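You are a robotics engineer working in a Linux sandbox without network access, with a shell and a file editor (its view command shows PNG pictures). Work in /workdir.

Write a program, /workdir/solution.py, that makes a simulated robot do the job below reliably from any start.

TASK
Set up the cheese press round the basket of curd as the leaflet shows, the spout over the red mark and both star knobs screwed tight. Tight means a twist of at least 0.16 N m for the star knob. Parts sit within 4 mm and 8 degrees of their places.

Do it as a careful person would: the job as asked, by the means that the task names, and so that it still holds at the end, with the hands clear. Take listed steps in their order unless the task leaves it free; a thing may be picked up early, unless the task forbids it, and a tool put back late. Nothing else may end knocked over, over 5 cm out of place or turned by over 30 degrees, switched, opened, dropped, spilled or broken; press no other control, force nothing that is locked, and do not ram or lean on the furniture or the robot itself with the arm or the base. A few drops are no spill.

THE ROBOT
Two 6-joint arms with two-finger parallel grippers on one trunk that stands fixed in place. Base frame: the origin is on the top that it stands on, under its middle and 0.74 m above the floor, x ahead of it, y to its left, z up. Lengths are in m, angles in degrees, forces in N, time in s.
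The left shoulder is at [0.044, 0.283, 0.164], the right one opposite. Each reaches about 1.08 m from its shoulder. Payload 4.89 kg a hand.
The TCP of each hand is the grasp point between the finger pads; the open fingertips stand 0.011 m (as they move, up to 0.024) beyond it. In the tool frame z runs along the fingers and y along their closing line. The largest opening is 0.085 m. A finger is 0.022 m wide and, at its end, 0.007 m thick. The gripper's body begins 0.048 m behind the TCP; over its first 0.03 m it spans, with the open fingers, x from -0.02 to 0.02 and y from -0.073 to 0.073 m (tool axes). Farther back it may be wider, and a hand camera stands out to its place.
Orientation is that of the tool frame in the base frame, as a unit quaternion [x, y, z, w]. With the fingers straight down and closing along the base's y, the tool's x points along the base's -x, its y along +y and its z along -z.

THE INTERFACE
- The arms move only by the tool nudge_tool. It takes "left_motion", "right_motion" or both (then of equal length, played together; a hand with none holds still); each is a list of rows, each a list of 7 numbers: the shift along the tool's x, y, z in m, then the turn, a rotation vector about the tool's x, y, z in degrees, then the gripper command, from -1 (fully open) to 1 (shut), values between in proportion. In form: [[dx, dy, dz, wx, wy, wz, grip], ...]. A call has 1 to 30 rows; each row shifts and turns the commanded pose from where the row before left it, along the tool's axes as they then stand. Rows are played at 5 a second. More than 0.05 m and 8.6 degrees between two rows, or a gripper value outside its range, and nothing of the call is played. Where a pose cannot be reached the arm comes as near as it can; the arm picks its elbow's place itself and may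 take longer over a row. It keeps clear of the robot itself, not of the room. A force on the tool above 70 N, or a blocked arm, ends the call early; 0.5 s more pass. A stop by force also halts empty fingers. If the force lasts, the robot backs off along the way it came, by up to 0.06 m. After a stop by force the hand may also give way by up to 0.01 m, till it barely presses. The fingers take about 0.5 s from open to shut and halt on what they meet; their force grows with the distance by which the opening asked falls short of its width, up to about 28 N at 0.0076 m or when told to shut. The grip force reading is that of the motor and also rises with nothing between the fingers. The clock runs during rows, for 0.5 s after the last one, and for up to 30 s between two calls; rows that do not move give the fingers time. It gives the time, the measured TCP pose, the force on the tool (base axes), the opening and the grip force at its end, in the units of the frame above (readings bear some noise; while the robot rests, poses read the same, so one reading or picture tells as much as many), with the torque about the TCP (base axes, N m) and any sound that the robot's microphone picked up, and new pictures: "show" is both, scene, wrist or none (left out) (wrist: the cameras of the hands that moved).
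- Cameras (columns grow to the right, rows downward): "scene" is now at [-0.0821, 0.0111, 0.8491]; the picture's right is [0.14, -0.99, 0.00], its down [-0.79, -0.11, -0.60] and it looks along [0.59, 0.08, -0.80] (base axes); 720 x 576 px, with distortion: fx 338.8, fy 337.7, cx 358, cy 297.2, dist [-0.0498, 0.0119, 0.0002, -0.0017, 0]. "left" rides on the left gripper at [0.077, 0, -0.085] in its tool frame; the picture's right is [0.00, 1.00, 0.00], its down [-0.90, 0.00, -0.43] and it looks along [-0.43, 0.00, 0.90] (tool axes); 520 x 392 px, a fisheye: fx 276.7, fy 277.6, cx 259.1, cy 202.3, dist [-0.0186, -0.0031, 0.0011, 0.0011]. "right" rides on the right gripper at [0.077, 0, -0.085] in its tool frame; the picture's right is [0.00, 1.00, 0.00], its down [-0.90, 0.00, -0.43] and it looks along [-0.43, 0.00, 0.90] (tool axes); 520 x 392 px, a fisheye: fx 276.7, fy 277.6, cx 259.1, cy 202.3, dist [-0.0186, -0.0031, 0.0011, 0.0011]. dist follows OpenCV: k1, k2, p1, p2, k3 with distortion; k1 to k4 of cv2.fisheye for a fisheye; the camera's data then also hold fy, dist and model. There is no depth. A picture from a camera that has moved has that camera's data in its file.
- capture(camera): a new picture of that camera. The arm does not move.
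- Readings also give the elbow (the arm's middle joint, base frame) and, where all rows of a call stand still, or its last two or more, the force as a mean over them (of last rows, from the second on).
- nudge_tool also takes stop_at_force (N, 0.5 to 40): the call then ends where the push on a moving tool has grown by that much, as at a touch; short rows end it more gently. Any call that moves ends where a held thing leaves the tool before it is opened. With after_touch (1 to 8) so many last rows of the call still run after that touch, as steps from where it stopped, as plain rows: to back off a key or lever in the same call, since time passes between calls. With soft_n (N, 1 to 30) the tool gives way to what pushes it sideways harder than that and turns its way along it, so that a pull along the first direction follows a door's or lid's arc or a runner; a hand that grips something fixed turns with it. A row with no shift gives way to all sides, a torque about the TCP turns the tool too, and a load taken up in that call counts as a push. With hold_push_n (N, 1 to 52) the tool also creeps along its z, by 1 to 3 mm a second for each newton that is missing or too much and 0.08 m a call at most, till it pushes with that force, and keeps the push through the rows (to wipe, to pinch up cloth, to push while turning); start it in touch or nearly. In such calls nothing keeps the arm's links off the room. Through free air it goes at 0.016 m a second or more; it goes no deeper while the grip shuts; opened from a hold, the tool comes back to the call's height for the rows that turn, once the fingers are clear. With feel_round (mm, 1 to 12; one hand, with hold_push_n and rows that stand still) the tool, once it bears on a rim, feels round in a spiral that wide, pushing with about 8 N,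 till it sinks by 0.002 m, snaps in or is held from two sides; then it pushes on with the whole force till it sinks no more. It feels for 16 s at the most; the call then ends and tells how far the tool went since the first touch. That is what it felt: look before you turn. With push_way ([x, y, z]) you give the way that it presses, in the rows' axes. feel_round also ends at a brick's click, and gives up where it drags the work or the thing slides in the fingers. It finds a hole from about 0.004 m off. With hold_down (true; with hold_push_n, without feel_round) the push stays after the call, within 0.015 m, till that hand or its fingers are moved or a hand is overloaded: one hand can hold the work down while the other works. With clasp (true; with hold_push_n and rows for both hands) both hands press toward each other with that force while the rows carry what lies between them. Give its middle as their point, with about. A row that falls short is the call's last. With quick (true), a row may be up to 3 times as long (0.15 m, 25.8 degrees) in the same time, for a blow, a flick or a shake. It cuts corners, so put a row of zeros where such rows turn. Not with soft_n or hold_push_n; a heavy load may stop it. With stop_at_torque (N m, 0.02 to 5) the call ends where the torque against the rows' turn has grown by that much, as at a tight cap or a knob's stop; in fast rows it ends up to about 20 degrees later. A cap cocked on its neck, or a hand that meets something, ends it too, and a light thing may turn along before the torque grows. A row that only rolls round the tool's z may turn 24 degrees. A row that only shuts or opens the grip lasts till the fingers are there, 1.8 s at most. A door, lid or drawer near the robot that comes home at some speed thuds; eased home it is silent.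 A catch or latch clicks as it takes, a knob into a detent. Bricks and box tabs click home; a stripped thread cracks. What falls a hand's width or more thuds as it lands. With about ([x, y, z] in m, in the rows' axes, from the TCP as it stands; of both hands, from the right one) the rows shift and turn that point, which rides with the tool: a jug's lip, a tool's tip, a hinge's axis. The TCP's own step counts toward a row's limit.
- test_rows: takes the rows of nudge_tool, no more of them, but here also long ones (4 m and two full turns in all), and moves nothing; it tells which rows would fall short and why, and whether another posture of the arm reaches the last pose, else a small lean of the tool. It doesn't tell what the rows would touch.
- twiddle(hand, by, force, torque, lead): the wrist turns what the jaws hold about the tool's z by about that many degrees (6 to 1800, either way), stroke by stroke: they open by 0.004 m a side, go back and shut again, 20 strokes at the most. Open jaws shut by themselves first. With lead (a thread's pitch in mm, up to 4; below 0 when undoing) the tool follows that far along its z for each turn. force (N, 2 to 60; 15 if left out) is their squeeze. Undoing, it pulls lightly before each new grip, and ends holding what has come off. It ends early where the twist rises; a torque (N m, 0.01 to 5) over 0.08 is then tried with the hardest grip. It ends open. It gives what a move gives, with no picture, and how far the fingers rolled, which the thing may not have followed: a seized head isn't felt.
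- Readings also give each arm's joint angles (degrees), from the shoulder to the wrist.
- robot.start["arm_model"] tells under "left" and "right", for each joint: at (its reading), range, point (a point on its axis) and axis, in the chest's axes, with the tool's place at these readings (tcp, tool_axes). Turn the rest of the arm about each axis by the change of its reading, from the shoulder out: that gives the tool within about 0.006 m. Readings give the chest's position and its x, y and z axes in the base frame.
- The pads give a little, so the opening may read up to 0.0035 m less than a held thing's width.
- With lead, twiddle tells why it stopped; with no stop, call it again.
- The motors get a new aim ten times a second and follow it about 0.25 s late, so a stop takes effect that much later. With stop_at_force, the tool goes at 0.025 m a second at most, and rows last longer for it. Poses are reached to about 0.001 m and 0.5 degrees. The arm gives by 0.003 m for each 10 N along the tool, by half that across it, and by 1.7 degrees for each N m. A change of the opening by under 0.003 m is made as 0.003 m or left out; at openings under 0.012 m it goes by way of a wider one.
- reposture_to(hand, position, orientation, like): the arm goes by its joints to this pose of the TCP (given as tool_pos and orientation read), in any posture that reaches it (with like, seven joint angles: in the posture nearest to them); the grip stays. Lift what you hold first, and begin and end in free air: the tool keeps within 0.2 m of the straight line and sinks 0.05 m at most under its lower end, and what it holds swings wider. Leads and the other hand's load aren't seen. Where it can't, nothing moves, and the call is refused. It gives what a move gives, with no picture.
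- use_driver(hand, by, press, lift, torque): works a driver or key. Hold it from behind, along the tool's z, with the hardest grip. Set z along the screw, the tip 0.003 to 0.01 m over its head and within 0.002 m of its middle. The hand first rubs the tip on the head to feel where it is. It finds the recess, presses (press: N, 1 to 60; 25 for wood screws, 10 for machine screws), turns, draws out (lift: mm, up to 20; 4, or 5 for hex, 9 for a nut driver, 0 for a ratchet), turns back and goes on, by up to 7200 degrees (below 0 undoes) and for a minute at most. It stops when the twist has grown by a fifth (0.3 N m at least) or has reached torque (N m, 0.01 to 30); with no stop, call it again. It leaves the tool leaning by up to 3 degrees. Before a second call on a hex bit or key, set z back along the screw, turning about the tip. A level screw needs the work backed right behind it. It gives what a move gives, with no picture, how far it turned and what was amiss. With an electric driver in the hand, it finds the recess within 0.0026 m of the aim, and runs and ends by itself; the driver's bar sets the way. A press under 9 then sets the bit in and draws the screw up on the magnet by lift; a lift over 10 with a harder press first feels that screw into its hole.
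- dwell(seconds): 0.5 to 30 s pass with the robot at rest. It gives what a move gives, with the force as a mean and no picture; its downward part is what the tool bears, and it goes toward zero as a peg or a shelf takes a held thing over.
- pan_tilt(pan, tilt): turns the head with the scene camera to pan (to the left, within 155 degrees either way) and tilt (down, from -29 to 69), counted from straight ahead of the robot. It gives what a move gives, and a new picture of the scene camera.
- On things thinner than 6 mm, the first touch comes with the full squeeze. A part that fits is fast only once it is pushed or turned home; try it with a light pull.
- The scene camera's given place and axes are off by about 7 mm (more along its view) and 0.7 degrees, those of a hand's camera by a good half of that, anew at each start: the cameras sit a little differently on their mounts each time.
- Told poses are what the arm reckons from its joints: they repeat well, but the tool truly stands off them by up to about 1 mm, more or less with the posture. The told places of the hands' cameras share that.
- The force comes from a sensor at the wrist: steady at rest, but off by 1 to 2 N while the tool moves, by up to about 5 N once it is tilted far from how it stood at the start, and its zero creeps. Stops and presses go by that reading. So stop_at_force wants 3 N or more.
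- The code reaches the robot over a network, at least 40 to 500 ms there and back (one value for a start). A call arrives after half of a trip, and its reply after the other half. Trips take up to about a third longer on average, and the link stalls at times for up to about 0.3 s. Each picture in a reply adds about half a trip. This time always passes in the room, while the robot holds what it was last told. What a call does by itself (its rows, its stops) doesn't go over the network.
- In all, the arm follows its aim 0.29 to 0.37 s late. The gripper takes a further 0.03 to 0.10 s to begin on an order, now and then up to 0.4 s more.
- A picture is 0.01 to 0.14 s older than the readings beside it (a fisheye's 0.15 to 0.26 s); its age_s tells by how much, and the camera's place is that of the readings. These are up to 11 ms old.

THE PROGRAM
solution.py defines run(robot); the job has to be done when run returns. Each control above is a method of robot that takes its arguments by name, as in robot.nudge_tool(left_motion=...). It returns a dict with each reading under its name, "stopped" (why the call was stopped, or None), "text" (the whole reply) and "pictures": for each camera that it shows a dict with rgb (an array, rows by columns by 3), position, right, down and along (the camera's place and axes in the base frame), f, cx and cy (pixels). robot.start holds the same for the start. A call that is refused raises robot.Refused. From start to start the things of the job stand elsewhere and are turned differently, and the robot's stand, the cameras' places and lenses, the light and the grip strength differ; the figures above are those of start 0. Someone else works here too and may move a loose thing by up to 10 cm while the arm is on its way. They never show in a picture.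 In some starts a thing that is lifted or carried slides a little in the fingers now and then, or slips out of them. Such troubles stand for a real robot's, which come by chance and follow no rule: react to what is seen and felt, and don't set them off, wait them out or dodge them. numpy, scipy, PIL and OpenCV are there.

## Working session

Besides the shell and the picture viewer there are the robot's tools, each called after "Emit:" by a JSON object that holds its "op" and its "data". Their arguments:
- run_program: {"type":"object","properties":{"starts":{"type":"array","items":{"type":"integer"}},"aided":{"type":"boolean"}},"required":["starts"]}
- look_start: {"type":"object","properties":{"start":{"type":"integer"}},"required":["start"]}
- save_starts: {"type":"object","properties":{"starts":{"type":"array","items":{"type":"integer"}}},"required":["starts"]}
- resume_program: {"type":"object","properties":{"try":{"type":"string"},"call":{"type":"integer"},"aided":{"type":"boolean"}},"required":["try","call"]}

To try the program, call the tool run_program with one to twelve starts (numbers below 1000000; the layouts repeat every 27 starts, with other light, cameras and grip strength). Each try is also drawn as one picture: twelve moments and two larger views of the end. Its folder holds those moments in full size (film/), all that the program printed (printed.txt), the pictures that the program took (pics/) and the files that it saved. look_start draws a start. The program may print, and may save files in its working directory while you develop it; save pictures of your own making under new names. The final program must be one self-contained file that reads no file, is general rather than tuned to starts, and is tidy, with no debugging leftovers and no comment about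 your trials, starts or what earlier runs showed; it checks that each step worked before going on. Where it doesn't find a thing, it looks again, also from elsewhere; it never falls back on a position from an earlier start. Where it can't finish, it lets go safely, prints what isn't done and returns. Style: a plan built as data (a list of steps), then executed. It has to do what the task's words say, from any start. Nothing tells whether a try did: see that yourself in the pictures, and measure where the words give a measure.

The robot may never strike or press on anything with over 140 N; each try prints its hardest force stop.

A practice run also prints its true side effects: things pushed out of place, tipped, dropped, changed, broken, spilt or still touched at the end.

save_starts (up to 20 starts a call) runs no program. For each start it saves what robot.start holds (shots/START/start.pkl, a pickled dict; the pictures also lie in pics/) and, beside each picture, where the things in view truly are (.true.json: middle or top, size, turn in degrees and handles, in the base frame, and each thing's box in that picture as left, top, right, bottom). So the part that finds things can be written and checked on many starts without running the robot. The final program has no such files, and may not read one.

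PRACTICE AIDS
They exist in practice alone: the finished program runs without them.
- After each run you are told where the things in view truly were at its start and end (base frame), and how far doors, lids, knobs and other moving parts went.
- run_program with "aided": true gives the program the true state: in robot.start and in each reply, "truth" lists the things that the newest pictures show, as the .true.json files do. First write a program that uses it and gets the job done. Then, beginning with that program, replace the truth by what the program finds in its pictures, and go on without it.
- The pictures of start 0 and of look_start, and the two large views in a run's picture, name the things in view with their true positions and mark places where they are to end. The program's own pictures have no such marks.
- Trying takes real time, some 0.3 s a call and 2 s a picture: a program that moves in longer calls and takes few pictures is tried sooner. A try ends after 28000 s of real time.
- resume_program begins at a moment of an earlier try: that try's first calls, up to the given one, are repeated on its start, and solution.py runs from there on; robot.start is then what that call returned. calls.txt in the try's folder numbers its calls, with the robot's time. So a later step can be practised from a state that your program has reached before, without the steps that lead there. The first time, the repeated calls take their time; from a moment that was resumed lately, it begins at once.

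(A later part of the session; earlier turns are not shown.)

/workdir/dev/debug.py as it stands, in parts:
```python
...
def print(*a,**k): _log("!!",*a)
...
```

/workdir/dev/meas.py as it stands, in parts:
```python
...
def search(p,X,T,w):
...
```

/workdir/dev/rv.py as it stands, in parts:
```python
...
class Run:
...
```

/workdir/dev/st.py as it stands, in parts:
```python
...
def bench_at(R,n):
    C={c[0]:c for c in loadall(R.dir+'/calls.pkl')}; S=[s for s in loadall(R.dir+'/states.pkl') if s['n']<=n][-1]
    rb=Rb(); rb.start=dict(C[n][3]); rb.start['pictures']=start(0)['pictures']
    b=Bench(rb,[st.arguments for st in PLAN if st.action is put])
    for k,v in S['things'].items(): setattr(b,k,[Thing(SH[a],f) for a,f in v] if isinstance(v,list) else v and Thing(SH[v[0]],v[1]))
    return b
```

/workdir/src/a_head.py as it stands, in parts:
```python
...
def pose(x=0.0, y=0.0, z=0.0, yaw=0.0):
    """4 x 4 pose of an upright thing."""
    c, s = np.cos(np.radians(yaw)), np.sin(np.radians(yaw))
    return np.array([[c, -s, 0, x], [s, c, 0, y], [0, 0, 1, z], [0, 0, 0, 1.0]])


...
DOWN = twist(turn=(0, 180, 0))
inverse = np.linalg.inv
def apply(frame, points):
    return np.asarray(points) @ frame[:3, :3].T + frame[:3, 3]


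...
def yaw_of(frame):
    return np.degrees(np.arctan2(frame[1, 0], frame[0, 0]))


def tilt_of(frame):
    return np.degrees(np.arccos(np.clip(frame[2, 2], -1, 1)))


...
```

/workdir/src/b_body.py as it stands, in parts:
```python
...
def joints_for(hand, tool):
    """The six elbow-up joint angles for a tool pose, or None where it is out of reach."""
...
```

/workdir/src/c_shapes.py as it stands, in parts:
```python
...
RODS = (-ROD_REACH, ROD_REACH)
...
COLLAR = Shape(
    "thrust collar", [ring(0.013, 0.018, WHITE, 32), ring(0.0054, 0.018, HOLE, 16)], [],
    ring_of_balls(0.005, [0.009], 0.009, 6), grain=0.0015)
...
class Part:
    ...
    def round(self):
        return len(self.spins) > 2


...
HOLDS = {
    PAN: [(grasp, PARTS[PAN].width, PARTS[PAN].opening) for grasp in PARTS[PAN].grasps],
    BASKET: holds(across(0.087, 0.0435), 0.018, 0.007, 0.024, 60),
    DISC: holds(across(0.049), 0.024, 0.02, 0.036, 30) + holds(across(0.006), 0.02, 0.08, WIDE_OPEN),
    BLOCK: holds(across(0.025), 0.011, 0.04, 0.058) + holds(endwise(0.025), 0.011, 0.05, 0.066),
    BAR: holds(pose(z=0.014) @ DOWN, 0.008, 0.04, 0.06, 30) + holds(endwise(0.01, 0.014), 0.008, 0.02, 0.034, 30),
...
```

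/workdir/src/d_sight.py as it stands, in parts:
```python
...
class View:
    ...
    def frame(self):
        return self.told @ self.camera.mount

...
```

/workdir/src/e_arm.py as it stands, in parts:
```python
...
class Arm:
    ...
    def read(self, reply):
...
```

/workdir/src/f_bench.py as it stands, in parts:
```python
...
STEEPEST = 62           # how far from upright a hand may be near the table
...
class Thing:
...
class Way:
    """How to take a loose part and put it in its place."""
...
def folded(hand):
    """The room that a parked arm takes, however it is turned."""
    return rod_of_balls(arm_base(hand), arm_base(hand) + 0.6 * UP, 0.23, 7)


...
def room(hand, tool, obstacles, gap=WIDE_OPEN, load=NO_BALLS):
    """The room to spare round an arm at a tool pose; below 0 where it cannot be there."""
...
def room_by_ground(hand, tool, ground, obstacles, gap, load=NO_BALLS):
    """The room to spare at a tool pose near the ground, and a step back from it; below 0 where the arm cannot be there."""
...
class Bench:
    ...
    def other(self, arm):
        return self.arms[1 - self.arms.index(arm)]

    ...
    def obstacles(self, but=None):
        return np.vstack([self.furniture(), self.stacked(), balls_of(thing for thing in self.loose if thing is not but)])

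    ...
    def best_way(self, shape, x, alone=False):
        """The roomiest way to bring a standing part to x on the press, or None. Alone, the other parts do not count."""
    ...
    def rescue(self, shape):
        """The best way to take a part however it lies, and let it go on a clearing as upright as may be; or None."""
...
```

```bash
cd /workdir && sed -n 291,540p src/g_steps.py; cat dev/debug.py; cat dev/quick.py dev/drop.py; cat dev/ed.py dev/why.sh dev/st.py
```

```text
    if arm.holds():
        arm.feel(raised(arm.tool, -0.012 - FALLEN[shape].foot(arm.tool @ arm.held.frame)), step=0.003)
        arm.jaws(way.opening)
    bench.lose(way.thing)
    bench.clues.append((arm.tool @ arm.held.frame)[:3, 3])
    arm.held = None
    arm.move(backed(arm.tool, HOVER))


# ---------------------------------------------------------------- putting a part in its place

def sight_in(bench, way, views):
    """Measures the press, and how the part sits in the fingers: as it was taken, slid down, or tipped."""
    arm, part = way.arm, PARTS[way.thing.shape]
    if not arm.holds():
        raise Setback(f"the {part.shape.name} slipped out of the fingers")

    def fitted(guess, play, error=0.002):
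        return fit(CLOSE_UP[part.shape], guess, views[-1:], error, play, pivot=arm.tool)

    taken = arm.tool @ way.taken
    seen = max((fitted(raised(taken, -drop), SLIDING) for drop in (0, 0.004, 0.008, 0.012)), key=lambda seen: seen.quality)
    if abs(seen.frame[2, 3] - taken[2, 3]) < 0.0018:
        seen = fitted(taken, GRIPPED)
    if part.wide and (tipped := fitted(seen.frame, TIPPING, 0.006)).quality > seen.quality + 0.06:
        seen = tipped
    if seen.quality < 0.3:
        raise Setback(f"the {part.shape.name} is not to be seen in the fingers")
    arm.held.frame = inverse(arm.tool) @ seen.frame
    views[-1].screens = np.vstack([views[-1].screens, moved_balls(arm.tool, arm.load) + (0, 0, 0, 0.003)])
    bench.refit_press(views)


def misses(part):
    """Where to try a part that does not go in: rings round the place where it should."""
    return [(0.0, 0.0)] * 2 + [part.slack * reach * np.array([np.cos(angle), np.sin(angle)])
                               for reach, count in ((1.3, 6), (2.6, 12)) for angle in np.arange(count) * 2 * np.pi / count]


def insert(bench, way, x):
    """Carries the held part over its place and lowers it by feel till it sits there."""
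    arm, part = way.arm, PARTS[way.thing.shape]

    def tool_for(z, miss=(0, 0), spin=0):
        seat = bench.seat_of(part.shape, x) @ pose(*miss, 0, way.spin + spin)
        return at_height(bench.press.frame @ seat, z) @ inverse(arm.held.frame)

    def foot():
        return (arm.tool @ arm.held.frame)[2, 3]

    side = -90 * np.sign(roll_of(arm.hand, tool_for(OVER_RODS)))
    bench.travel(arm, *(tool_for(OVER_RODS + 0.02, spin=spin) for spin in (side, side / 2, 0)), tool_for(OVER_RODS))
    views = [arm.look()]
    sight_in(bench, way, views)
    bench.travel(arm, tool_for(OVER_RODS))
    try:
        for miss in misses(part):
            if arm.feel(tool_for(part.entry + 0.008), force=6, step=0.005):
                raise Setback(f"the {part.shape.name} met something over its place")
            sight_in(bench, way, views + [arm.look()])
            arm.settle(tool_for(part.entry + 0.004, miss), 0.6 * part.slack)
            arm.feel(tool_for(part.seat - part.overtravel, miss))
            if part.seat + 0.002 < foot() < part.entry - 0.005:
                arm.feel(tool_for(part.seat - part.overtravel, miss), force=8)
            if abs(foot() - part.seat) < part.leeway and (part.shape is not KNOB or start_thread(arm)):
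                return
            views = []
            arm.move(raised(arm.tool, max(part.entry + 0.008 - foot(), 0.002)), 0.005)
        raise Setback(f"the {part.shape.name} does not go in")
    except Setback:
        arm.move(raised(arm.tool, OVER_RODS - foot()), 0.01)
        raise


def start_thread(arm):
    """Turns a knob that bears on its rod under a light push, and tells whether it then holds against a pull."""
    knob, roll = upright(arm.tool @ arm.held.frame), roll_of(arm.hand, arm.tool)
    turned = [knob @ pose(yaw=-angle) @ inverse(arm.held.frame) for angle in np.arange(8, roll + 160, 8)]
    arm.play(turned, hold_push_n=4)
    arm.rest()
    height = arm.tool[2, 3]
    if arm.feel(raised(arm.tool, 0.007), force=5, step=0.001) and arm.tool[2, 3] < height + 0.0055:
        arm.move(at_height(arm.tool, height + 0.001))
        return True
    arm.move(raised(arm.tool, 0.004))
    arm.follow([at_height(tool, arm.tool[2, 3]) for tool in turned[::-1]])
    return False


def check_seat(bench, arm, part, expected):
    """Looks whether a part sits where it was put, and gives its frame on the press."""
    for turn in (0, 60, -60):
        if turn and not bench.reach(arm, raised(arm.tool @ pose(yaw=turn), 0.02)):
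            continue
        view = arm.look()
        bench.refit_press([view], Thing(part.shape, expected))
        seen = fit(part.seated, bench.press.frame @ expected, [view], 0.003, screens=bench.press.balls())
        frame = upright(inverse(bench.press.frame) @ seen.frame)
        askew = len(part.spins) < 3 and abs(wrap(yaw_of(frame) - yaw_of(expected))) > 5
        if seen.quality > 0.5 and seen.whole and apart(frame, expected) < 0.0035 and not askew:
            return frame
    bench.loose.append(Thing(part.shape, bench.press.frame @ (frame if seen.quality > 0.5 else expected)))
    raise Setback(f"the {part.shape.name} does not sit in its place")


def put(bench, shape, x):
    """Takes a part of that shape and puts it at x on the press."""
    way = choose(bench, shape, x)
    arm, part = way.arm, PARTS[shape]
    try:
        take(bench, way)
        insert(bench, way, x)
    except Setback:
        set_down(bench, way)
        raise
    seat = bench.seat_of(shape, x) @ pose(yaw=way.spin)
    arm.held = None
    arm.jaws(part.opening)
    arm.move(at_height(arm.tool, max(arm.tool[2, 3] + 0.04, 0.235)), 0.012)
    bench.stack.append(Thing(shape, seat if shape is KNOB else check_seat(bench, arm, part, seat)))
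    bench.wanted.remove((shape, x))


# ---------------------------------------------------------------- the star knobs

THREAD_LEAD = 1.5       # mm a turn
SNUG = 0.07             # N m, at which a knob has come down on its collar
TIGHT = 0.24            # N m, well over the 0.16 asked for
KNOB_TRAVEL = 0.009


def straddle(bench, x):
    """Brings open fingers down beside two flats of the knob on a rod."""
    knob = next(thing for thing in bench.stack if thing.shape is KNOB and thing.frame[0, 3] * x > 0)
    part = PARTS[KNOB]

    def grasps(arm):
        return sorted((bench.press.frame @ knob.frame @ grasp for grasp in part.grasps), key=lambda tool: abs(roll_of(arm.hand, tool)))

    arm = max(bench.arms, key=lambda arm: (room(arm.hand, grasps(arm)[0], bench.leaflet.balls()) > 0, arm is bench.working))
    calibrate(bench, arm)
    arm.jaws(part.opening)
    bench.travel(arm, *(backed(tool, HOVER) for tool in grasps(arm)))
    view = arm.look()
    bench.refit_press([view])
    seen = max((fit(CLOSE_UP[KNOB], bench.press.frame @ pose(x, 0, knob.frame[2, 3], yaw), [view], 0.004) for yaw in KNOB.turns),
               key=lambda seen: seen.quality)
    if seen.quality > 0.45:
        knob.frame = upright(inverse(bench.press.frame) @ seen.frame)
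    arm.move(backed(grasps(arm)[0], HOVER - 0.01))
    if arm.feel(backed(grasps(arm)[0], -0.001), step=0.004):
        arm.move(backed(arm.tool, HOVER))
        raise Setback("the fingers met the star knob's top")
    return arm, knob


def screw_down(bench, x):
    """Runs a knob down its rod till the twist rises."""
    arm, knob = straddle(bench, x)
    for _ in range(5):
        arm.read(bench.robot.twiddle(hand=arm.hand, by=900, lead=THREAD_LEAD, torque=SNUG, force=10))
        if arm.reply["stopped"]:
            break
    reason = arm.reply["stopped"]
    knob.frame = at_height(knob.frame, max(arm.tool[2, 3] - PARTS[KNOB].grasps[0][2, 3], ROD_TOP - KNOB_TRAVEL))
    arm.jaws(PARTS[KNOB].opening)
    arm.move(backed(arm.tool, HOVER))
    if "twist" not in (reason or ""):
        raise Setback(f"the star knob did not run down ({reason or 'its twist did not rise'})")


def tighten(bench, x):
    """Turns a knob in small steps till the wrist feels that it is tight."""
    arm, _ = straddle(bench, x)
    arm.rest()
    zero = arm.moment[2]
    arm.jaws(0)
    gripped = abs(arm.gap - PARTS[KNOB].width) < 0.004
    for _ in range(40 * gripped):
        arm.rest()
        if arm.moment[2] - zero > TIGHT:
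            break
        arm.play([arm.tool @ pose(yaw=2)])
    twisted = arm.moment[2] - zero
    arm.jaws(PARTS[KNOB].opening)
    arm.move(backed(arm.tool, HOVER))
    if not gripped or twisted < TIGHT:
        screw_down(bench, x)
        raise Setback("the star knob is not tight")


def withdraw(bench):
    """Takes the hand that worked last away from the press."""
    if bench.working and not bench.working.held:
        bench.park(bench.working, np.vstack([bench.press.balls(), bench.other(bench.working).balls()]))


# ---------------------------------------------------------------- the plan

@dataclass
class Step:
    aim: str
    action: object
    arguments: tuple = ()
    tries: int = 3
    always: bool = False    # tidying up, which is done even when the job cannot be finished


PLAN = [
    Step("find the press", find_press),
    Step("find the parts", find_parts),
    Step("make room for the arms", make_room),
    Step("whey pan into the recess, its spout over the red mark", put, (PAN, 0), 12),
    Step("curd basket onto the pan", put, (BASKET, 0), 12),
    Step("pressing disc into the basket", put, (DISC, 0), 12),
    Step("pressing block over the disc's peg", put, (BLOCK, 0), 12),
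    Step("cross bar over both rods", put, (BAR, 0), 12),
    *(Step(f"{nth} thrust collar onto its rod", put, (COLLAR, x), 12) for nth, x in zip(("first", "second"), RODS)),
    *(Step(f"{nth} star knob onto its rod", put, (KNOB, x), 12) for nth, x in zip(("first", "second"), RODS)),
    *(Step(f"{nth} star knob screwed down", screw_down, (x,)) for nth, x in zip(("first", "second"), RODS)),
    *(Step(f"{nth} star knob tight", tighten, (x,)) for nth, x in zip(("first", "second"), RODS)),
    Step("leaflet back in its place", return_leaflet, always=True),
    Step("hands clear", withdraw, always=True),
]


def carry_out(bench, step):
    """Tries a step till it has worked, and tells whether it did."""
    for _ in range(step.tries):
        try:
            step.action(bench, *step.arguments)
            return True
        except (Setback, bench.robot.Refused) as setback:
            print(f"{step.aim}: {setback}")
            if isinstance(setback, Defeat):
                break
    return False


def run(robot):
    bench = Bench(robot, [step.arguments for step in PLAN if step.action is put])
    undone = []
    for step in PLAN:
        if (undone and not step.always) or not carry_out(bench, step):
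            undone.append(step.aim)
    print("Not done: " + "; ".join(undone) if undone else "The press is set up.")


# ======== DEBUG
import pickle as _pk, time as _tm, functools as _ft, traceback as _tb
np.set_printoptions(legacy='1.25',precision=4,suppress=True,linewidth=200)
_G={'t':0,'n':0,'bench':None}
def _d(F): return '(%.4f,%.4f,%.4f,y%.1f,t%.1f)'%(*F[:3,3],yaw_of(F),min(tilt_of(F),180-tilt_of(F)))
_LF=open('log.txt','a')
def _log(*a):
    _LF.write(' '.join(map(str,('[%d %.0f]'%(_G['n'],_G['t']),)+a))+'\n'); _LF.flush()
_print=print
def print(*a,**k): _log("!!",*a)
_fit=fit; _find=find; _depth=[0]
def find(view,shape,*a,**k):
    _depth[0]+=1
    try: r=_find(view,shape,*a,**k)
    finally: _depth[0]-=1
    _log('    find',shape.name,[_d(s.frame)+'q%.2f s%.2f'%(s.quality,s.shown) for s in r[:3] if s.quality>.45]); return r
def fit(shape,guess,views,error,*a,**k):
    r=_fit(shape,guess,views,error,*a,**k)
    if not _depth[0]:
        _log('    fit',shape.name,len(views),_d(r.frame),'d',np.round((r.frame-guess)[:3,3]*1000,1),'q%.2f s%.2f'%(r.quality,r.shown),'' if r.whole else 'NOSPOUT',
             ('mount',np.round(views[0].camera.mount[:3,3]*1000,1),np.round(turn_between(np.eye(4),views[0].camera.mount),2)) if k.get('calibrate') else '')
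        _pk.dump(dict(n=_G['n'],shape=shape.name,guess=guess,frame=r.frame,error=error,a=a,k=k,views=[getattr(v,'id',None) for v in views],mount=views[0].camera.mount,q=r.quality),open('fits.pkl','ab'))
    return r
_vi=View.__init__; _vn=[0]
def _vinit(self,camera,picture,screens=NO_BALLS):
    _vi(self,camera,picture,screens); self.id=_vn[0]; _vn[0]+=1
    p={k:v for k,v in picture.items() if k!='rgb'}; p['jpg']=cv2.imencode('.png',picture['rgb'])[1]
    _pk.dump(dict(id=self.id,n=_G['n'],picture=p,screens=screens),open('views.pkl','ab'))
View.__init__=_vinit
def _quiet(name):
    fn=getattr(Bench,name)
    def _n(self,*a):
        _depth[0]+=1; before=list(self.loose)
        try: fn(self,*a)
        finally: _depth[0]-=1
        if before!=self.loose or name=='note_fallen': _log('  ',name,'+',[t.shape.name+_d(t.frame)+'T%.0f'%tilt_of(t.frame) for t in self.loose if t not in before],'-',[t.shape.name for t in before if t not in self.loose])
    setattr(Bench,name,_n)
for _x in ('check_loose','note_standing','note_fallen'): _quiet(_x)
_ff=find_fallen
def find_fallen(*a):
    r=_ff(*a); _log('    fallen',a[1].name,[_d(s.frame)+'T%.0f q%.2f s%.2f'%(tilt_of(s.frame),s.quality,s.shown) for s in r[:1]]); return r
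class _R:
    def __init__(s,r): s._r=r; s.start=r.start; s.Refused=r.Refused
    def __getattr__(s,name):
        def f(**k):
            r=getattr(s._r,name)(**k); _G['n']+=1; _G['t']=r.get('time',_G['t'])
            h=k.get('hand') or ('left' if 'left_motion' in k else 'right' if 'right_motion' in k else None)
            rows=k.get(f'{h}_motion')
            _pk.dump((_G['n'],name,k,{a:b for a,b in r.items() if a not in('pictures',)}),open('calls.pkl','ab'))
            if h and (r['stopped'] or r.get('heard') or name!='nudge_tool' or 'stop_at_force' in k or 'hold_push_n' in k or (len(rows) in(1,3) and 'show' not in k and rows[0][:6]==rows[-1][:6] and max(map(abs,rows[0][:6]))<1e-9)):
                _log('  ',h[0],name[:5],len(rows or []),{a:b for a,b in k.items() if a in('stop_at_force','hold_push_n','by')} or '',r[h+'_tool_pos'],'F',r[h+'_wrist_force'],'Mz',r[h+'_moment'][2],'gap',r[h+'_finger_gap'],('TOUCH' if 'changed by as much' in (r['stopped'] or '') else r['stopped'] or ''),r.get('heard',''),r.get('fingers rolled',''))
            if r.get('truth') and r.get('pictures'):
                for t in [t for t in r['truth'] if 'shirt' not in t['name'] and 'tub' not in t['name']]:
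                    key=(t['name'],tuple(t['centre']),t.get('tilt'))
                    if key not in _G.setdefault('seen',set()): _G['seen'].add(key); _log('      T',t['name'],t['centre'],t.get('yaw'),t.get('tilt'),t.get('foot_top_z'))
            return r
        return f
def _wrap(name):
    fn=globals()[name]
    @_ft.wraps(fn)
    def g(*a,**k):
        _log('>',name,*[(f'{x.arm.hand} {x.thing.shape.name} {_d(x.tool)} lean {x.lean} spin {x.spin} tilt {x.tilt} w {x.width} score {x.score:.3f}' if isinstance(x,Way) else x.hand if isinstance(x,Arm) else _d(x) if isinstance(x,np.ndarray) else x.aim if isinstance(x,Step) else '') for x in a[1:]])
        return fn(*a,**k)
    globals()[name]=g
for _x in ('carry_out','take','insert','set_down','slide_leaflet','check_seat','start_thread'): _wrap(_x)
_co=carry_out
def carry_out(bench,step):
    _G['bench']=bench
    _pk.dump(dict(n=_G['n'],aim=step.aim,mounts=[a.camera.mount for a in bench.arms]+[bench.head.mount],cal=[a.calibrated for a in bench.arms],working=bench.working and bench.working.hand,
        things={k:(lambda v:[(t.shape.name,t.frame) for t in v] if isinstance(v,list) else v and (v.shape.name,v.frame))(getattr(bench,k)) for k in('press','leaflet','leaflet_home','loose','stack','clearings')}),open('states.pkl','ab'))
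    return _co(bench,step)
_mv=Arm.move; _st=Arm.settle; _in=[0]
def _m(self,goal,*a):
    b=(self.tool-goal)[:3,3]*1000; _mv(self,goal,*a)
    if _in[0]: _log('      settle',np.round(b,1),'->',np.round((self.tool-goal)[:3,3]*1000,1),np.round(turn_between(goal,self.tool),2))
def _s(self,*a,**k):
    _in[0]=1
    try: _st(self,*a,**k)
    finally: _in[0]=0
Arm.move=_m; Arm.settle=_s
_park=Bench.park
def _p(self,arm,busy):
    _park(self,arm,busy); _log('   parked',arm.hand,_d(arm.tool),arm.joints)
Bench.park=_p
_run=run
def run(robot):
    t0=_tm.time()
    try: _run(_R(robot))
    except Exception: _tb.print_exc(file=__import__('sys').stdout)
    _print(open("log.txt").read().split("!!")[-1][:60].strip()); print("real %.0f cpu %.0f"%(_tm.time()-t0,_tm.process_time()))


# ======== QUICK (no screwing)
PLAN[:]=[s for s in PLAN if s.action not in (screw_down,tighten,return_leaflet)]


# ======== FORCED DROPS (dev only): some parts are let fall once on their way to the press
_ins=insert; _dropped=set()
def insert(bench,way,x):
    shape=way.thing.shape; arm=way.arm
    rng=np.random.default_rng(int(abs(bench.leaflet_home.frame[0,3])*1e6)+len(bench.wanted))
    if (shape,x) not in _dropped and rng.random()<ODDS[shape]:
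        _dropped.add((shape,x))
        goal=at_height(bench.press.frame@bench.seat_of(shape,x)@pose(yaw=way.spin),OVER_RODS+.02)@inverse(arm.held.frame)
        poses=bench.route(arm,goal) or line(arm.tool,raised(arm.tool,.2),.03)
        near=[i for i,p in enumerate(poses) if i>2 and apart(p,poses[0])<.09 and i<14] or [2]
        k=int(near[-1-min(len(near)-1,int(rng.integers(0,4)))])
        opened=float(max(-1,1-2*(arm.gap+.007)/WIDE_OPEN))
        rows=[[*map(float,apply(inverse(a),b[:3,3])),*map(float,turn_between(a,b)),1.0 if i<k else opened] for i,(a,b) in enumerate(zip([arm.tool]+poses,poses))][:k+3]
        _log('DROP',shape.name,k,len(poses))
        arm.read(bench.robot.nudge_tool(**{arm.hand+'_motion':rows})); arm.grip=opened; arm.jaws(arm.gap+.01); arm.jaws(0)
        raise Setback('FORCED DROP')
    _dropped.add((shape,x))
    return _ins(bench,way,x)
ODDS={PAN:.5,BASKET:.7,DISC:.4,BLOCK:.9,BAR:.3,COLLAR:.7,KNOB:.9}
def sub(p,*pairs):
    p='/workdir/'+p; s=open(p).read()
    for a,b in pairs:
        assert a in s,(p,a)
        s=s.replace(a,b)
    open(p,'w').write(s)
def between(p,a,b,new):
    p='/workdir/'+p; s=open(p).read(); i=s.index(a); j=s.index(b,i) if b else len(s)
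    open(p,'w').write(s[:i]+new+s[j:])
#!/bin/bash
for d in /workdir/runs/$(printf %03d $1)_start${2:-*}; do echo -n "== ${d##*start}"; grep '!!' $d/log.txt | sed -E 's/\[([0-9]+) [0-9]+\] !! /\1 /; s/ (onto|into|over) [^:]*:/:/; s/(first|second) //; s/(thrust|star|pressing|curd|whey|cross|the) //g; s/held thing.*//' | cut -c1-60 | awk '{k=$0; sub(/^[0-9]+ /,"",k); if(k==p){printf ",%s",$1} else {printf " | %s",$0}; p=k} END{print ""}'; done
exec(open('rv.py').read().split("if __name__")[0])
class Rb:
    class Refused(Exception): pass
def bench_at(R,n):
    C={c[0]:c for c in loadall(R.dir+'/calls.pkl')}; S=[s for s in loadall(R.dir+'/states.pkl') if s['n']<=n][-1]
    rb=Rb(); rb.start=dict(C[n][3]); rb.start['pictures']=start(0)['pictures']
    b=Bench(rb,[st.arguments for st in PLAN if st.action is put])
    for k,v in S['things'].items(): setattr(b,k,[Thing(SH[a],f) for a,f in v] if isinstance(v,list) else v and Thing(SH[v[0]],v[1]))
    return b
```

```bash
cd /workdir && cat dev/rv.py dev/x7.py dev/seg.py; ls runs | tail -8; dev/why.sh 25
```

```text
import sys
exec(open('/workdir/dev/v0.py').read())
for f in ('e_arm','f_bench','g_steps'): exec(compile(open(f'/workdir/src/{f}.py').read(),f,'exec'))
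import glob
SH={s.name:s for s in (PRESS,LEAFLET,PAN,BASKET,DISC,PEG,BLOCK,BORE,BAR,COLLAR,KNOB)}
def loadall(p):
    o=[]
    with open(p,'rb') as f:
        while True:
            try: o.append(pickle.load(f))
            except EOFError: return o
class Run:
    def __init__(s,n):
        s.dir=glob.glob('/workdir/runs/%03d_start%s'%(int(str(n).split('.')[0]),(str(n).split('.')+['*'])[1]))[0]; s.views={v['id']:v for v in loadall(s.dir+'/views.pkl')}; s.fits=loadall(s.dir+'/fits.pkl')
    def view(s,i,mount=None):
        v=s.views[i]; p=dict(v['picture']); p['rgb']=cv2.imdecode(p['jpg'],1); c=Camera(p)
        if mount is None: mount=next((f['mount'] for f in s.fits if i in f['views']),np.eye(4))
        c.mount=mount; s_=v['screens']; return View(c,p,np.delete(s_,range(3,8),0) if len(s_)==len(hand_balls(.05)) else s_)
    def at(s,n,shape=None): return [f for f in s.fits if f['n']==n and (shape is None or shape in f['shape'])]
    def pic(s,f,sc=2,which=-1):
        v=s.view(f['views'][which],f['mount']); im=overlay(v,[(SH[f['shape']],f['frame'])],sc); cv2.putText(im,'%d %s q%.2f'%(f['n'],f['shape'],f['q']),(10,25),0,.7,(255,255,0),2); return im
if __name__=='__main__':
    R=Run(sys.argv[1]); ims=[]
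    for a in sys.argv[2:]:
        n,_,sh=a.partition(':'); fs=R.at(int(n),sh or None)
        if fs: ims.append(R.pic(fs[-1] if sh else fs[0],2 if len(sys.argv)<7 else 1))
        else: ims+=[R.view(i).rgb.astype(np.uint8) for i,v in R.views.items() if v['n']==int(n)]
    save('/workdir/m.png',ims,2 if len(ims)<5 else 3)
exec(open('st.py').read())
R=Run('23.40'); n=[s['n'] for s in loadall(R.dir+'/states.pkl') if 'whey' in s['aim']][0]
b=bench_at(R,n); b.clearings=[replace(t) for t in b.loose if t.shape is not BAR]; b.working=b.arms[1]; L=list(b.loose)
rng=np.random.default_rng(0); order=[PAN,BASKET,DISC,BLOCK,BAR,COLLAR,KNOB]
for shape,tilts in ((PAN,(9,)),(BASKET,(90,)),(DISC,(153,)),(BLOCK,(90,)),(BAR,(90,)),(COLLAR,(90,)),(KNOB,(66,90,180))):
    for tilt in tilts:
        out=[]; t0=time.time()
        for yaw in range(0,360,60):
            own=[t for t in L if t.shape is shape][0]; th=Thing(shape,pose(*own.frame[:2,3],.016,yaw+rng.uniform(0,60))@FALLEN[shape].lying(tilt))
            b.loose=[t for t in L if order.index(t.shape)>order.index(shape)]+[th]
            w=b.rescue(shape); out.append(w and '%s %d→%d w%d'%(w.arm.hand[0],round(tilt_of(w.tool@DOWN)),w.tilt,w.width*1000))
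        print(shape.name,tilt,out,'%.1fs'%((time.time()-t0)/6))
import re,sys
# seg.py RUN.START from to [regex]
r,s=sys.argv[1].split('.'); a,b=map(int,sys.argv[2:4]); pat=sys.argv[4] if len(sys.argv)>4 else '.'
for l in open('/workdir/runs/%03d_start%s/log.txt'%(int(r),s)):
    m=re.match(r'\[(\d+) ',l)
    if m and a<=int(m[1])<=b and re.search(pat,l): print(re.sub(' +',' ',l.rstrip()).replace("'stop_at_force': ",'')[:int(sys.argv[5]) if len(sys.argv)>5 else 150])
024_start61
024_start63
025_start55
025_start56
025_start57
025_start58
025_start59
025_start60
== 55 | 34 pan: FORCED DROP | 74 basket: FORCED DROP | 110 disc: right arm did not arrive (stopped in row 6 (right  | 128 disc: FORCED DROP | 167 block: FORCED DROP | 235 block: block cannot be reached | 283 block: fingers did not close well on block | 351 bar: press is not to be seen | 456 bar: left hand does not see press clearly,466,476,486,496,506,516,526,536,546,556 | 557 Not done: bar over both rods; collar onto its rod; secon | 557 real 1749 cpu 157
== 56 | 34 pan: FORCED DROP | 66 basket: basket is not where it was | 84 basket: FORCED DROP | 164 bar: FORCED DROP | 228 collar: FORCED DROP | 308 knob: fingers did not close well on knob,323,338,353,368,417,432,447,462,477,492,507 | 508 Not done: knob onto its rod; second knob onto its rod | 508 real 1537 cpu 95
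== 57 | 56 basket: FORCED DROP | 115 block: FORCED DROP | 179 collar: FORCED DROP | 238 knob: fingers did not close well on knob,253,268,284,299,314,329,344,359,375,390,405 | 406 Not done: knob onto its rod; second knob onto its rod | 406 real 1106 cpu 72
== 58 | 62 basket: FORCED DROP | 101 disc: FORCED DROP | 153 block: right arm did not arrive (stopped in row 6 (right | 189 block: FORCED DROP | 228 bar: FORCED DROP | 280 collar: right arm did not arrive (stopped in row 6 (righ | 320 collar: FORCED DROP | 382 knob: fingers did not close well on knob,397,412,427,442,457,485,500,515,530,546,561 | 562 Not done: knob onto its rod; second knob onto its rod | 562 real 1604 cpu 107
== 59 | 57 basket: FORCED DROP | 136 bar: FORCED DROP | 177 collar: FORCED DROP,223 | 227 collar: collar cannot be reached,231,235,239,243,247,251,255,259,263,267 | 268 Not done: collar onto its rod; first knob onto its rod;  | 268 real 875 cpu 74
== 60 | 34 pan: FORCED DROP | 49 pan: right arm did not arrive (stopped in row 6 (right ha | 86 basket: basket is not where it was | 116 basket: FORCED DROP | 136 basket: basket is not to be seen in fingers | 195 block: FORCED DROP | 234 bar: FORCED DROP | 278 collar: FORCED DROP,321 | 349 knob: knob is not where it was | 364 knob: fingers did not close well on knob,380,395,424,439,454,469,484,499,516,532 | 533 Not done: knob onto its rod; second knob onto its rod | 533 real 1418 cpu 98
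```

```bash
cd /workdir/dev && python3 seg.py 25.59 200 232 . 170; cat > x8.py <<'E'
exec(open('st.py').read())
R=Run('25.59'); b=bench_at(R,227); b.working=b.arms[1]
print([(t.shape.name,t.frame[:3,3].round(3)) for t in b.loose+b.stack+[b.press,b.leaflet]],yaw_of(b.press.frame))
th=Thing(COLLAR,pose(.279,-.063,.0018)); b.loose=[t for t in b.loose if t.shape is not COLLAR]+[th]
print(apply(inverse(b.press.frame),th.frame[:3,3]))
print(b.best_way(COLLAR,RODS[0]),b.rescue(COLLAR))
for arm in b.arms:
  around=np.vstack([b.obstacles(but=th), folded(b.other(arm).hand)])
  out=[]
  for spin,(g,w,o) in product(range(0,360,30),HOLDS[COLLAR]):
    way=Way(th,arm,g,w,o,swivel=spin); t=way.tool
    if tilt_of(t@DOWN)<STEEPEST:
        j=joints_for(arm.hand,t)
        out.append((round(room(arm.hand,t,around,o),4),round(room_by_ground(arm.hand,t,.0018,around,o),4),spin,round(tilt_of(t@DOWN)),w))
  print(arm.hand,sorted(out)[::-1][:8])
E
python3 x8.py
```

```text
[201 398] r nudge 1 {6} [0.3407, -0.0535, 0.2256] F [-0.8, -0.2, -0.4] Mz -0.02 gap 0.0259
[202 399] T thrust collar [0.341, -0.054, 0.208] 5.0 1 [0.199, 0.217]
[202 399] fit thrust collar 1 (0.3402,-0.0534,0.1991,y-32.3,t0.0) d [-0.1 0.3 0.1] q0.98 s0.88
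[202 399] fit thrust collar 1 (0.3402,-0.0534,0.1991,y-32.3,t0.0) d [-0.1 0.3 4.1] q0.98 s0.88
[202 399] fit thrust collar 1 (0.3414,-0.0556,0.1897,y-32.3,t0.0) d [ 1. -2. -1.3] q0.26 s0.88
[202 399] fit thrust collar 1 (0.3412,-0.0553,0.1895,y-32.3,t0.0) d [ 0.8 -1.6 2.5] q0.27 s0.85
[202 399] fit thrust collar 1 (0.3403,-0.0534,0.1990,y-32.3,t0.0) d [-0.1 0.3 -0. ] q0.98 s0.88
[202 399] fit press 1 (0.3914,0.0263,0.0000,y57.5,t0.0) d [-0.2 -0.2 0. ] q0.85 s0.37
[203 400] settle [0. 0.5 4. ] -> [-0.2 -0.5 -0.8] [0.28 0.3 0.06]
[204 401] settle [-0.2 -0.5 -0.8] -> [0.2 0.5 0.3] [-0.22 -0.05 0.06]
[205 402] settle [0.2 0.5 0.3] -> [ 0.1 -0.3 0.1] [-0.22 -0.05 0.06]
[206 406] r nudge 16 {4.0} [0.3409, -0.0541, 0.1892] F [-0.3, -0.2, 0.8] Mz -0.01 gap 0.0259
[207 407] r nudge 1 [0.3408, -0.0541, 0.1892] F [-0.4, -0.1, 0.6] Mz 0.0 gap 0.0448
[208 409] > check_seat right (-0.0950,0.0000,0.1630,y-90.0,t0.0)
[209 410] T thrust collar [0.341, -0.054, 0.172] 5.0 0 [0.163, 0.181]
[209 410] fit press 1 (0.3918,0.0264,0.0001,y57.5,t0.0) d [0.4 0.1 0.1] q0.72 s0.44
[209 410] fit thrust collar 1 (0.3410,-0.0539,0.1631,y-32.8,t0.0) d [ 0.3 -0.2 0.1] q0.51 s0.85
[209 410] > carry_out second thrust collar onto its rod
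[209 410] > take right thrust collar (0.2738,-0.1156,0.0435,y-180.0,t0.0) lean 0 spin 330 tilt None w 0.026 score 0.053
[210 411] r nudge 1 [0.3407, -0.0541, 0.2357] F [-0.6, -0.1, -0.1] Mz -0.01 gap 0.0448
[212 413] fit thrust collar 1 (0.2727,-0.1161,0.0171,y-0.1,t0.0) d [-1.1 -0.5 0. ] q0.92 s1.00
[214 415] fit thrust collar 2 (0.2729,-0.1162,0.0160,y-0.3,t0.0) d [-0.1 -0. -0. ] q0.94 s1.00
[214 415] fit thrust collar 2 (0.2795,-0.1162,0.0001,y-0.2,t0.0) d [1.4 0.1 0.1] q0.39 s1.00
[214 415] fit thrust collar 2 (0.2724,-0.1162,0.0169,y-0.2,t0.0) d [-0.2 -0. -0.1] q0.94 s1.00
[214 415] fit thrust collar 2 (0.2731,-0.1162,0.0156,y-0.6,t0.0) d [ 0.2 -0. -0.3] q0.96 s1.00
[214 415] fit thrust collar 2 (0.2729,-0.1162,0.0159,y-0.6,t0.0) d [ 0. -0. -0.] q0.94 s1.00
[216 419] r nudge 9 {4.0} [0.2733, -0.1171, 0.0419] F [-0.2, 0.0, 0.3] Mz 0.03 gap 0.0448
[217 420] fit thrust collar 1 (0.2729,-0.1158,0.0160,y-0.6,t0.0) d [-0. 0.4 0.1] q0.92 s1.00
[218 422] r nudge 1 [0.2734, -0.117, 0.0421] F [-0.2, -0.1, 0.4] Mz 0.0 gap 0.0259
[219 424] DROP thrust collar 8 18
[220 427] r nudge 11 [0.3507, -0.0311, 0.2861] F [-0.7, -0.2, 0.0] Mz 0.0 gap 0.0329 thud
[221 428] r nudge 1 [0.3507, -0.0312, 0.2859] F [-0.5, -0.4, 0.1] Mz -0.01 gap 0.0427
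[222 429] r nudge 1 [0.3507, -0.0312, 0.2859] F [-0.5, -0.4, -0.1] Mz 0.0 gap 0.0
[222 429] > set_down right thrust collar (0.2729,-0.1158,0.0425,y179.4,t0.0) lean 0 spin 330 tilt None w 0.026 score 0.053
[223 430] !! second thrust collar onto its rod: FORCED DROP
[225 433] T thrust collar [0.279, -0.063, 0.009] -162.0 0 [0.0, 0.018]
[227 437] fallen thrust collar ['(0.2795,-0.0631,0.0018,y0.0,t0.0)T0 q1.00 s0.83']
[227 437] note_fallen + ['thrust collar(0.2795,-0.0631,0.0018,y0.0,t0.0)T0'] - []
[227 437] !! second thrust collar onto its rod: the thrust collar cannot be reached
[231 451] fallen thrust collar ['(0.2789,-0.0628,0.0016,y0.1,t0.0)T0 q0.90 s1.00']
[231 451] note_fallen + ['thrust collar(0.2789,-0.0628,0.0016,y0.1,t0.0)T0'] - []
[231 451] !! second thrust collar onto its rod: the thrust collar cannot be reached
[('star knob', array([0.536, 0.26 , 0.016])), ('star knob', array([0.492, 0.207, 0.016])), ('thrust collar', array([ 0.274, -0.116,  0.017])), ('whey pan', array([-0.   , -0.   ,  0.027])), ('curd basket', array([ 0.   , -0.001,  0.031])), ('pressing disc', array([ 0.001, -0.001,  0.081])), ('pressing block', array([ 0.001, -0.001,  0.093])), ('cross bar', array([ 0.   , -0.   ,  0.143])), ('thrust collar', array([-0.095, -0.   ,  0.163])), ('press', array([0.392, 0.026, 0.   ])), ('leaflet', array([0.205, 0.231, 0.   ]))] 57.46258233063534
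[-0.136   0.047   0.0018]
None None
left [(-0.0036, -1.0, 330, 15, 0.026), (-0.0036, -1.0, 330, 15, 0.026), (-0.0036, -1.0, 150, 15, 0.026), (-0.0036, -1.0, 150, 15, 0.026), (-0.0038, -0.0038, 330, 15, 0.026), (-0.0038, -0.0038, 330, 15, 0.026), (-0.0038, -0.0038, 150, 15, 0.026), (-0.0038, -0.0038, 150, 15, 0.026)]
right [(-0.003, -1.0, 330, 30, 0.026), (-0.003, -1.0, 330, 30, 0.026), (-0.003, -1.0, 150, 30, 0.026), (-0.003, -1.0, 150, 30, 0.026), (-0.0032, -1.0, 330, 30, 0.026), (-0.0032, -1.0, 330, 30, 0.026), (-0.0032, -1.0, 150, 30, 0.026), (-0.0032, -1.0, 150, 30, 0.026)]
```

```bash
cd /workdir/dev && python3 seg.py 25.55 322 356 . 170; python3 rv.py 25.55 343 347
```

```text
[322 650] settle [-0.7 -0.3 0. ] -> [ 0.1 -0.1 -0.2] [-0.14 0.07 0.1 ]
[323 655] r nudge 23 {4.0} [0.4163, -0.005, 0.1466] F [0.2, 0.0, 0.5] Mz 0.02 gap 0.0387 TOUCH
[324 656] r nudge 1 [0.4164, -0.005, 0.1466] F [0.1, -0.1, -0.5] Mz 0.03 gap 0.0549
[325 659] > check_seat right (0.0010,0.0009,0.0930,y-90.0,t0.0)
[326 660] T pressing block [0.417, -0.005, 0.118] 81.0 180 [0.093, 0.143]
[326 660] fit press 1 (0.4152,-0.0060,0.0001,y35.6,t0.0) d [0.3 0.2 0.1] q0.87 s0.96
[326 660] fit block's bore 1 (0.4161,-0.0051,0.0930,y-54.5,t0.0) d [ 0.7 -0.5 0. ] q1.00 s1.00
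[326 660] > carry_out cross bar over both rods
[326 660] > take right cross bar (0.6842,0.2679,0.0490,y131.0,t7.0) lean -7 spin 180 tilt None w 0.04 score 0.047
[327 661] r nudge 1 [0.4159, -0.0054, 0.2347] F [1.4, 0.2, -1.3] Mz 0.01 gap 0.0595
[329 666] fit cross bar 1 (0.6839,0.2677,0.0240,y131.0,t0.0) d [-0.3 -0.2 -0.1] q1.00 s1.00
[331 668] fit cross bar 2 (0.6842,0.2677,0.0239,y131.0,t0.0) d [ 0.3 0. -0.1] q1.00 s0.96
[331 668] fit cross bar 2 (0.6848,0.2699,0.0163,y131.3,t0.0) d [-1.9 2.9 0.3] q0.49 s0.96
[331 668] fit cross bar 2 (0.7008,0.2586,0.0000,y131.0,t0.0) d [ 8.7 -6.9 0. ] q0.33 s1.00
[331 668] fit cross bar 2 (0.6842,0.2677,0.0239,y131.0,t0.0) d [ 0.3 -0. -0.1] q1.00 s0.96
[331 668] fit cross bar 2 (0.6842,0.2677,0.0238,y131.0,t0.0) d [ 0. 0. -0.1] q1.00 s0.96
[331 668] fit cross bar 2 (0.6842,0.2677,0.0238,y131.0,t0.0) d [ 0. 0. -0.] q1.00 s0.96
[333 672] r nudge 9 {4.0} [0.6843, 0.2676, 0.0492] F [0.4, -0.4, -1.1] Mz 0.02 gap 0.0601
[334 673] fit cross bar 1 (0.6844,0.2673,0.0242,y131.0,t0.0) d [ 0.2 -0.4 0.3] q0.94 s0.51
[335 675] r nudge 1 [0.6843, 0.2677, 0.0496] F [1.3, 0.9, 1.8] Mz 0.01 gap 0.0415
[336 677] > insert right cross bar (0.6844,0.2673,0.0489,y131.0,t7.0) lean -7 spin 180 tilt None w 0.04 score 0.047
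[338 682] T cross bar [0.414, -0.005, 0.244] 125.0 6 [0.232, 0.257]
[338 682] fit cross bar 1 (0.4147,-0.0056,0.2337,y124.9,t0.1) d [ 0.4 0.3 -0.3] q0.72 s0.50
[338 682] fit cross bar 1 (0.4147,-0.0056,0.2337,y124.9,t0.1) d [0.4 0.3 3.7] q0.70 s0.50
[338 682] fit cross bar 1 (0.4147,-0.0056,0.2336,y124.9,t0.1) d [0.4 0.3 7.6] q0.68 s0.50
[338 682] fit cross bar 1 (0.4127,-0.0070,0.2230,y125.0,t0.1) d [-1.5 -1.1 1. ] q0.32 s0.59
[338 682] fit cross bar 1 (0.4147,-0.0056,0.2340,y124.9,t0.1) d [0.4 0.3 0. ] q0.74 s0.50
[338 682] fit cross bar 1 (0.4144,-0.0057,0.2338,y124.9,t1.0) d [-0.3 -0.1 -0.2] q0.76 s0.50
[338 682] fit press 1 (0.4147,-0.0067,0.0000,y35.6,t0.0) d [-0.4 -0.7 0. ] q0.89 s0.74
[340 687] r nudge 4 {6} [0.4148, -0.0073, 0.2248] F [0.4, -0.3, -1.4] Mz 0.03 gap 0.0412
[341 688] T cross bar [0.415, -0.007, 0.209] -144.0 6 [0.197, 0.222]
[341 688] fit cross bar 1 (0.4148,-0.0065,0.1986,y-144.5,t0.3) d [-0.3 0.4 -0.6] q0.52 s0.50
[341 688] fit cross bar 1 (0.4148,-0.0065,0.1985,y-144.5,t0.3) d [-0.3 0.4 3.3] q0.52 s0.50
[341 688] fit cross bar 1 (0.4148,-0.0066,0.1984,y-144.5,t0.3) d [-0.2 0.3 7.2] q0.48 s0.50
[341 688] fit cross bar 1 (0.4160,-0.0083,0.1872,y-144.1,t0.3) d [ 1. -1.4 0. ] q0.17 s0.60
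[341 688] fit cross bar 1 (0.4146,-0.0066,0.1992,y-144.6,t0.3) d [-0.5 0.3 0. ] q0.50 s0.50
[341 688] fit cross bar 1 (0.4148,-0.0047,0.2063,y-143.8,t2.0) d [0.3 1.9 7.1] q0.45 s0.47
[341 688] fit press 2 (0.4147,-0.0065,0.0000,y35.7,t0.0) d [-0. 0.1 0. ] q0.88 s0.51
[342 689] settle [-0.1 -0.1 4.2] -> [-0.1 -0.3 -0.3] [ 0.36 -0. -0.24]
[343 691] r nudge 30 {4.0} [0.4156, -0.007, 0.2095] F [1.6, 0.6, -2.0] Mz -0.01 gap 0.0403 TOUCH
[344 693] r nudge 25 {8} [0.4157, -0.0068, 0.2084] F [1.3, 1.5, -2.9] Mz 0.02 gap 0.04 TOUCH
[346 695] r nudge 1 {6} [0.4155, -0.0071, 0.2246] F [5.9, 3.9, -3.7] Mz -0.07 gap 0.04
[347 696] T whey pan [0.424, -0.019, 0.039] 36.0 0 [0.027, 0.05]
[347 696] T curd basket [0.415, -0.006, 0.077] 28.0 0 [0.031, 0.122]
[347 696] T pressing disc [0.414, -0.006, 0.104] 16.0 0 [0.081, 0.128]
[347 696] T pressing block [0.415, -0.006, 0.119] 81.0 180 [0.093, 0.144]
[347 696] T cross bar [0.416, -0.006, 0.209] -144.0 8 [0.184, 0.235]
[347 696] fit cross bar 1 (0.4157,-0.0068,0.2005,y-144.0,t0.1) d [-0. 0. 1.5] q0.21 s0.48
[347 696] fit cross bar 1 (0.4157,-0.0068,0.2005,y-144.0,t0.1) d [-0. 0. 5.5] q0.21 s0.48
[347 696] fit cross bar 1 (0.4157,-0.0068,0.2003,y-144.0,t0.1) d [-0. 0. 9.3] q0.23 s0.48
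[347 696] fit cross bar 1 (0.4159,-0.0070,0.1869,y-143.5,t0.1) d [ 0.1 -0.1 -0.1] q0.16 s0.62
[347 696] fit cross bar 1 (0.4154,-0.0070,0.1990,y-144.0,t0.1) d [-0.3 -0.1 -0. ] q0.21 s0.48
[347 696] fit cross bar 1 (0.4186,-0.0049,0.2181,y-144.0,t3.8) d [ 3.2 2.1 19.1] q0.62 s0.42
[347 696] fit press 1 (0.4147,-0.0065,0.0000,y35.7,t0.0) d [0. 0. 0.] q0.00 s0.00
[347 696] find press []
[347 696] fit press 1 (0.3406,0.0738,0.0000,y40.4,t0.0) d [-2.3 -2.4 0. ] q0.08 s0.60
[348 697] > set_down right cross bar (0.6844,0.2673,0.0489,y131.0,t7.0) lean -7 spin 180 tilt None w 0.04 score 0.047
[349 699] r nudge 30 {4.0} [0.4149, -0.0069, 0.211] F [4.6, 1.5, -3.6] Mz -0.06 gap 0.04 TOUCH
[350 700] r nudge 1 [0.4149, -0.0069, 0.211] F [0.1, -0.3, -1.1] Mz 0.0 gap 0.0605
[351 702] !! cross bar over both rods: the press is not to be seen
[353 704] T whey pan [0.424, -0.019, 0.038] 36.0 0 [0.027, 0.049]
[353 704] T curd basket [0.415, -0.006, 0.076] 28.0 0 [0.031, 0.121]
[353 704] T pressing disc [0.414, -0.005, 0.104] 16.0 0 [0.081, 0.127]
[353 704] T pressing block [0.415, -0.005, 0.118] 80.0 180 [0.093, 0.143]
[353 704] T cross bar [0.415, -0.006, 0.153] -144.0 0 [0.143, 0.163]
[355 708] fallen cross bar ['(0.4475,-0.0530,0.0153,y35.7,t0.0)T0 q0.68 s0.83']
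[355 708] note_fallen + [] - []
```

```bash
cd /workdir/dev && cat > leans.py <<'E'
import glob,re
for d in sorted(glob.glob('/workdir/runs/*/log.txt')):
    L=open(d).read().split('\n')
    for i,l in enumerate(L):
        m=re.search(r'> insert (\w+) (.*?) \(.*lean (-?\d+)',l)
        if m and m[3]!='0':
            t=[x for x in L[i+1:i+40] if ' T '+m[2] in x][:2]; g=[re.search(r'gap (\S+)',x)[1] for x in L[i-1:i+30] if 'gap' in x][:3]
            print(d.split('/')[-2],m[1],m[2],m[3],[x.split(']')[2].split('[')[0] for x in t],g)
E
python3 leans.py; cat mock.py
```

```text
022_start11 right cross bar 7 [' 130.0 4 ', ' 39.0 3 '] ['0.0417', '0.041', '0.0402']
022_start12 right cross bar -7 [' 138.0 4 ', ' -132.0 4 '] ['0.041', '0.0407', '0.0403']
022_start2 right cross bar 7 [' -40.0 5 ', ' 50.0 4 '] ['0.0413', '0.0413', '0.0406']
022_start4 right cross bar -7 [' 137.0 0 ', ' -133.0 0 '] ['0.04', '0.04', '0.04']
022_start5 right cross bar -7 [' 147.0 1 ', ' -123.0 0 '] ['0.04', '0.04', '0.04']
023_start44 right cross bar -7 [' 140.0 3 ', ' -130.0 3 '] ['0.0413', '0.0403', '0.04']
023_start49 right cross bar 7 [' 120.0 5 ', ' 30.0 5 '] ['0.0412', '0.0409', '0.0403']
023_start51 right cross bar -7 [' 142.0 0 ', ' -54.0 6 '] ['0.0416', '0.0', '0.0605']
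023_start51 right cross bar -7 [' -54.0 6 ', ' -144.0 6 '] ['0.0416', '0.0416', '0.0413']
025_start55 right cross bar -7 [' 125.0 6 ', ' -144.0 6 '] ['0.0415', '0.0412', '0.0403']
import sys,time
exec(open('v0.py').read())
for f in ('e_arm','f_bench','g_steps'): exec(compile(open(f'/workdir/src/{f}.py').read(),f,'exec'))
NAMES={'pan':PAN,'basket':BASKET,'disc':DISC,'block':BLOCK,'cross':BAR,'collar':COLLAR,'knob':KNOB}
LEAF={4:(.19,.215,47),10:(.21,.115,87),25:(.233,-.332,90.4)}
class Fake:
    class Refused(Exception): pass
    def __init__(s,st): s.start=st; s.r={k:v for k,v in st.items()}; s.rows=0; s.calls=0; s.b=None; s.minroom=1
    def set(s,h,T):
        j=joints_for(h,T); assert j is not None,('unreachable',h,T[:3,3])
        assert abs(j[5]-s.r[h+'_joint angles'][6])<40 or s.free,'roll jump'
        s.r[h+'_tool_pos']=T[:3,3].tolist(); s.r[h+'_orientation']=Rotation.from_matrix(T[:3,:3]).as_quat().tolist(); s.r[h+'_joint angles']=np.insert(j,2,0).tolist()
    def nudge_tool(s,**k):
        s.free=False
        h='left' if 'left_motion' in k else 'right'; T=tool_of(s.r,h); s.calls+=1; s.r['stopped']=None
        for r in k[h+'_motion']:
            assert np.linalg.norm(r[:3])<.05 and np.linalg.norm(r[3:6])<8.6,r
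            if max(map(abs,r[:6]))>1e-9: T=T@twist(r[:3],r[3:6]); s.set(h,T)
            s.rows+=1; g=(1-r[6])/2*.085
            s.r[h+'_finger_gap']=max(g,s.width)
        return dict(s.r)
    def reposture_to(s,hand,position,orientation,like):
        s.free=True; T=twist(position); T[:3,:3]=Rotation.from_quat(orientation).as_matrix(); s.set(hand,T); return dict(s.r)
    def twiddle(s,**k): return dict(s.r,stopped='twist')
    width=.002
def world(s):
    st=start(s); T=truth(s); rb=Fake(st); b=Bench(rb,[st.arguments for st in PLAN if st.action is put]); b.true=[]
    for t in T:
        F=pose(*t['centre'][:2],t['foot_top_z'][0],t['yaw'])
        if 'base' in t['name']: b.press=Thing(PRESS,F)
        if 'leaflet' in t['name']: b.leaflet=Thing(LEAFLET,F)
        for n,sh in NAMES.items():
            if n in t['name'] and 'laundry' not in t['name']:
                b.true.append(Thing(sh,F@pose(yaw=-90)@pose(-.0155) if sh is PAN else F))
    if s in LEAF: x,y,w=LEAF[s]; b.leaflet=Thing(LEAFLET,pose(x,y,0,w))
    b.leaflet_home=b.leaflet; return b
class V:
    def __init__(s,arm): s.tool=arm.tool; s.screens=NO_BALLS; s.frame=arm.tool@twist((.077,0,-.085))
LOG=[]
Arm.look=lambda s:V(s)
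def fit(shape,guess,views,*a,**k):
    if k.get('calibrate'): LOG.append(f'cal{len(views)}')
    return Sighting(guess,1,1)
def find(view,shape,*a,**k): return [Sighting((B.press if shape is PRESS else B.leaflet).frame,1,1)]
Bench.head_view=lambda s,r=None:None
def note(s,view,middle,radius):
    for t in list(s.true):
        if np.abs(t.frame[:2,3]-middle[:2]).max()<radius: s.true.remove(t); s.loose.append(t)
    if radius>.2: LOG.append('look')
Bench.note=note
_take=take
def take(b,way):
    b.robot.width=PARTS[way.thing.shape].width; LOG.append(way.thing.shape.name.split()[-1]+':'+way.arm.hand[0]+str(round(tilt_of(way.tool@DOWN)) or '')); _take(b,way)
def start_thread(arm): 
    arm.move(raised(arm.tool,.003)); return True
_sl=pull_leaflet
def pull_leaflet(b,arm,grasp,goal):
    b.robot.width=.002; LOG.append('SLIDE %.2f %s x%.2f p%.0f'%(apart(goal,b.leaflet.frame),arm.hand,grasp[0,3],np.degrees(np.arcsin(grasp[0,2])))); _sl(b,arm,grasp,goal)
_feel=Arm.feel
def feel(s,goal,**k):
    if s.held and s.held.shape is not COLLAR and goal[2,3]<s.tool[2,3] and (goal@s.held.frame)[2,3]<PARTS[s.held.shape].seat: goal=raised(goal,PARTS[s.held.shape].overtravel)
    return _feel(s,goal,**k)
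Arm.feel=feel
_pk=Bench.park
def park(s,arm,busy): _pk(s,arm,busy); LOG.append('park%s(%.0f,%.2f)'%(arm.hand[0],arm.joints[0],arm.tool[2,3]))
Bench.park=park
if __name__=='__main__':
  for s in eval(sys.argv[1]):
    B=world(s); t0=time.time(); LOG.clear()
    for st in PLAN:
        if st.action is tighten: continue
        try: st.action(B,*st.arguments)
        except (Setback,AssertionError) as e: LOG.append(f'!!!{st.aim}: {e}'); break
    print(s,'%.0fs rows %d calls %d'%(time.time()-t0,B.robot.rows,B.robot.calls),' '.join(LOG),flush=True)
```

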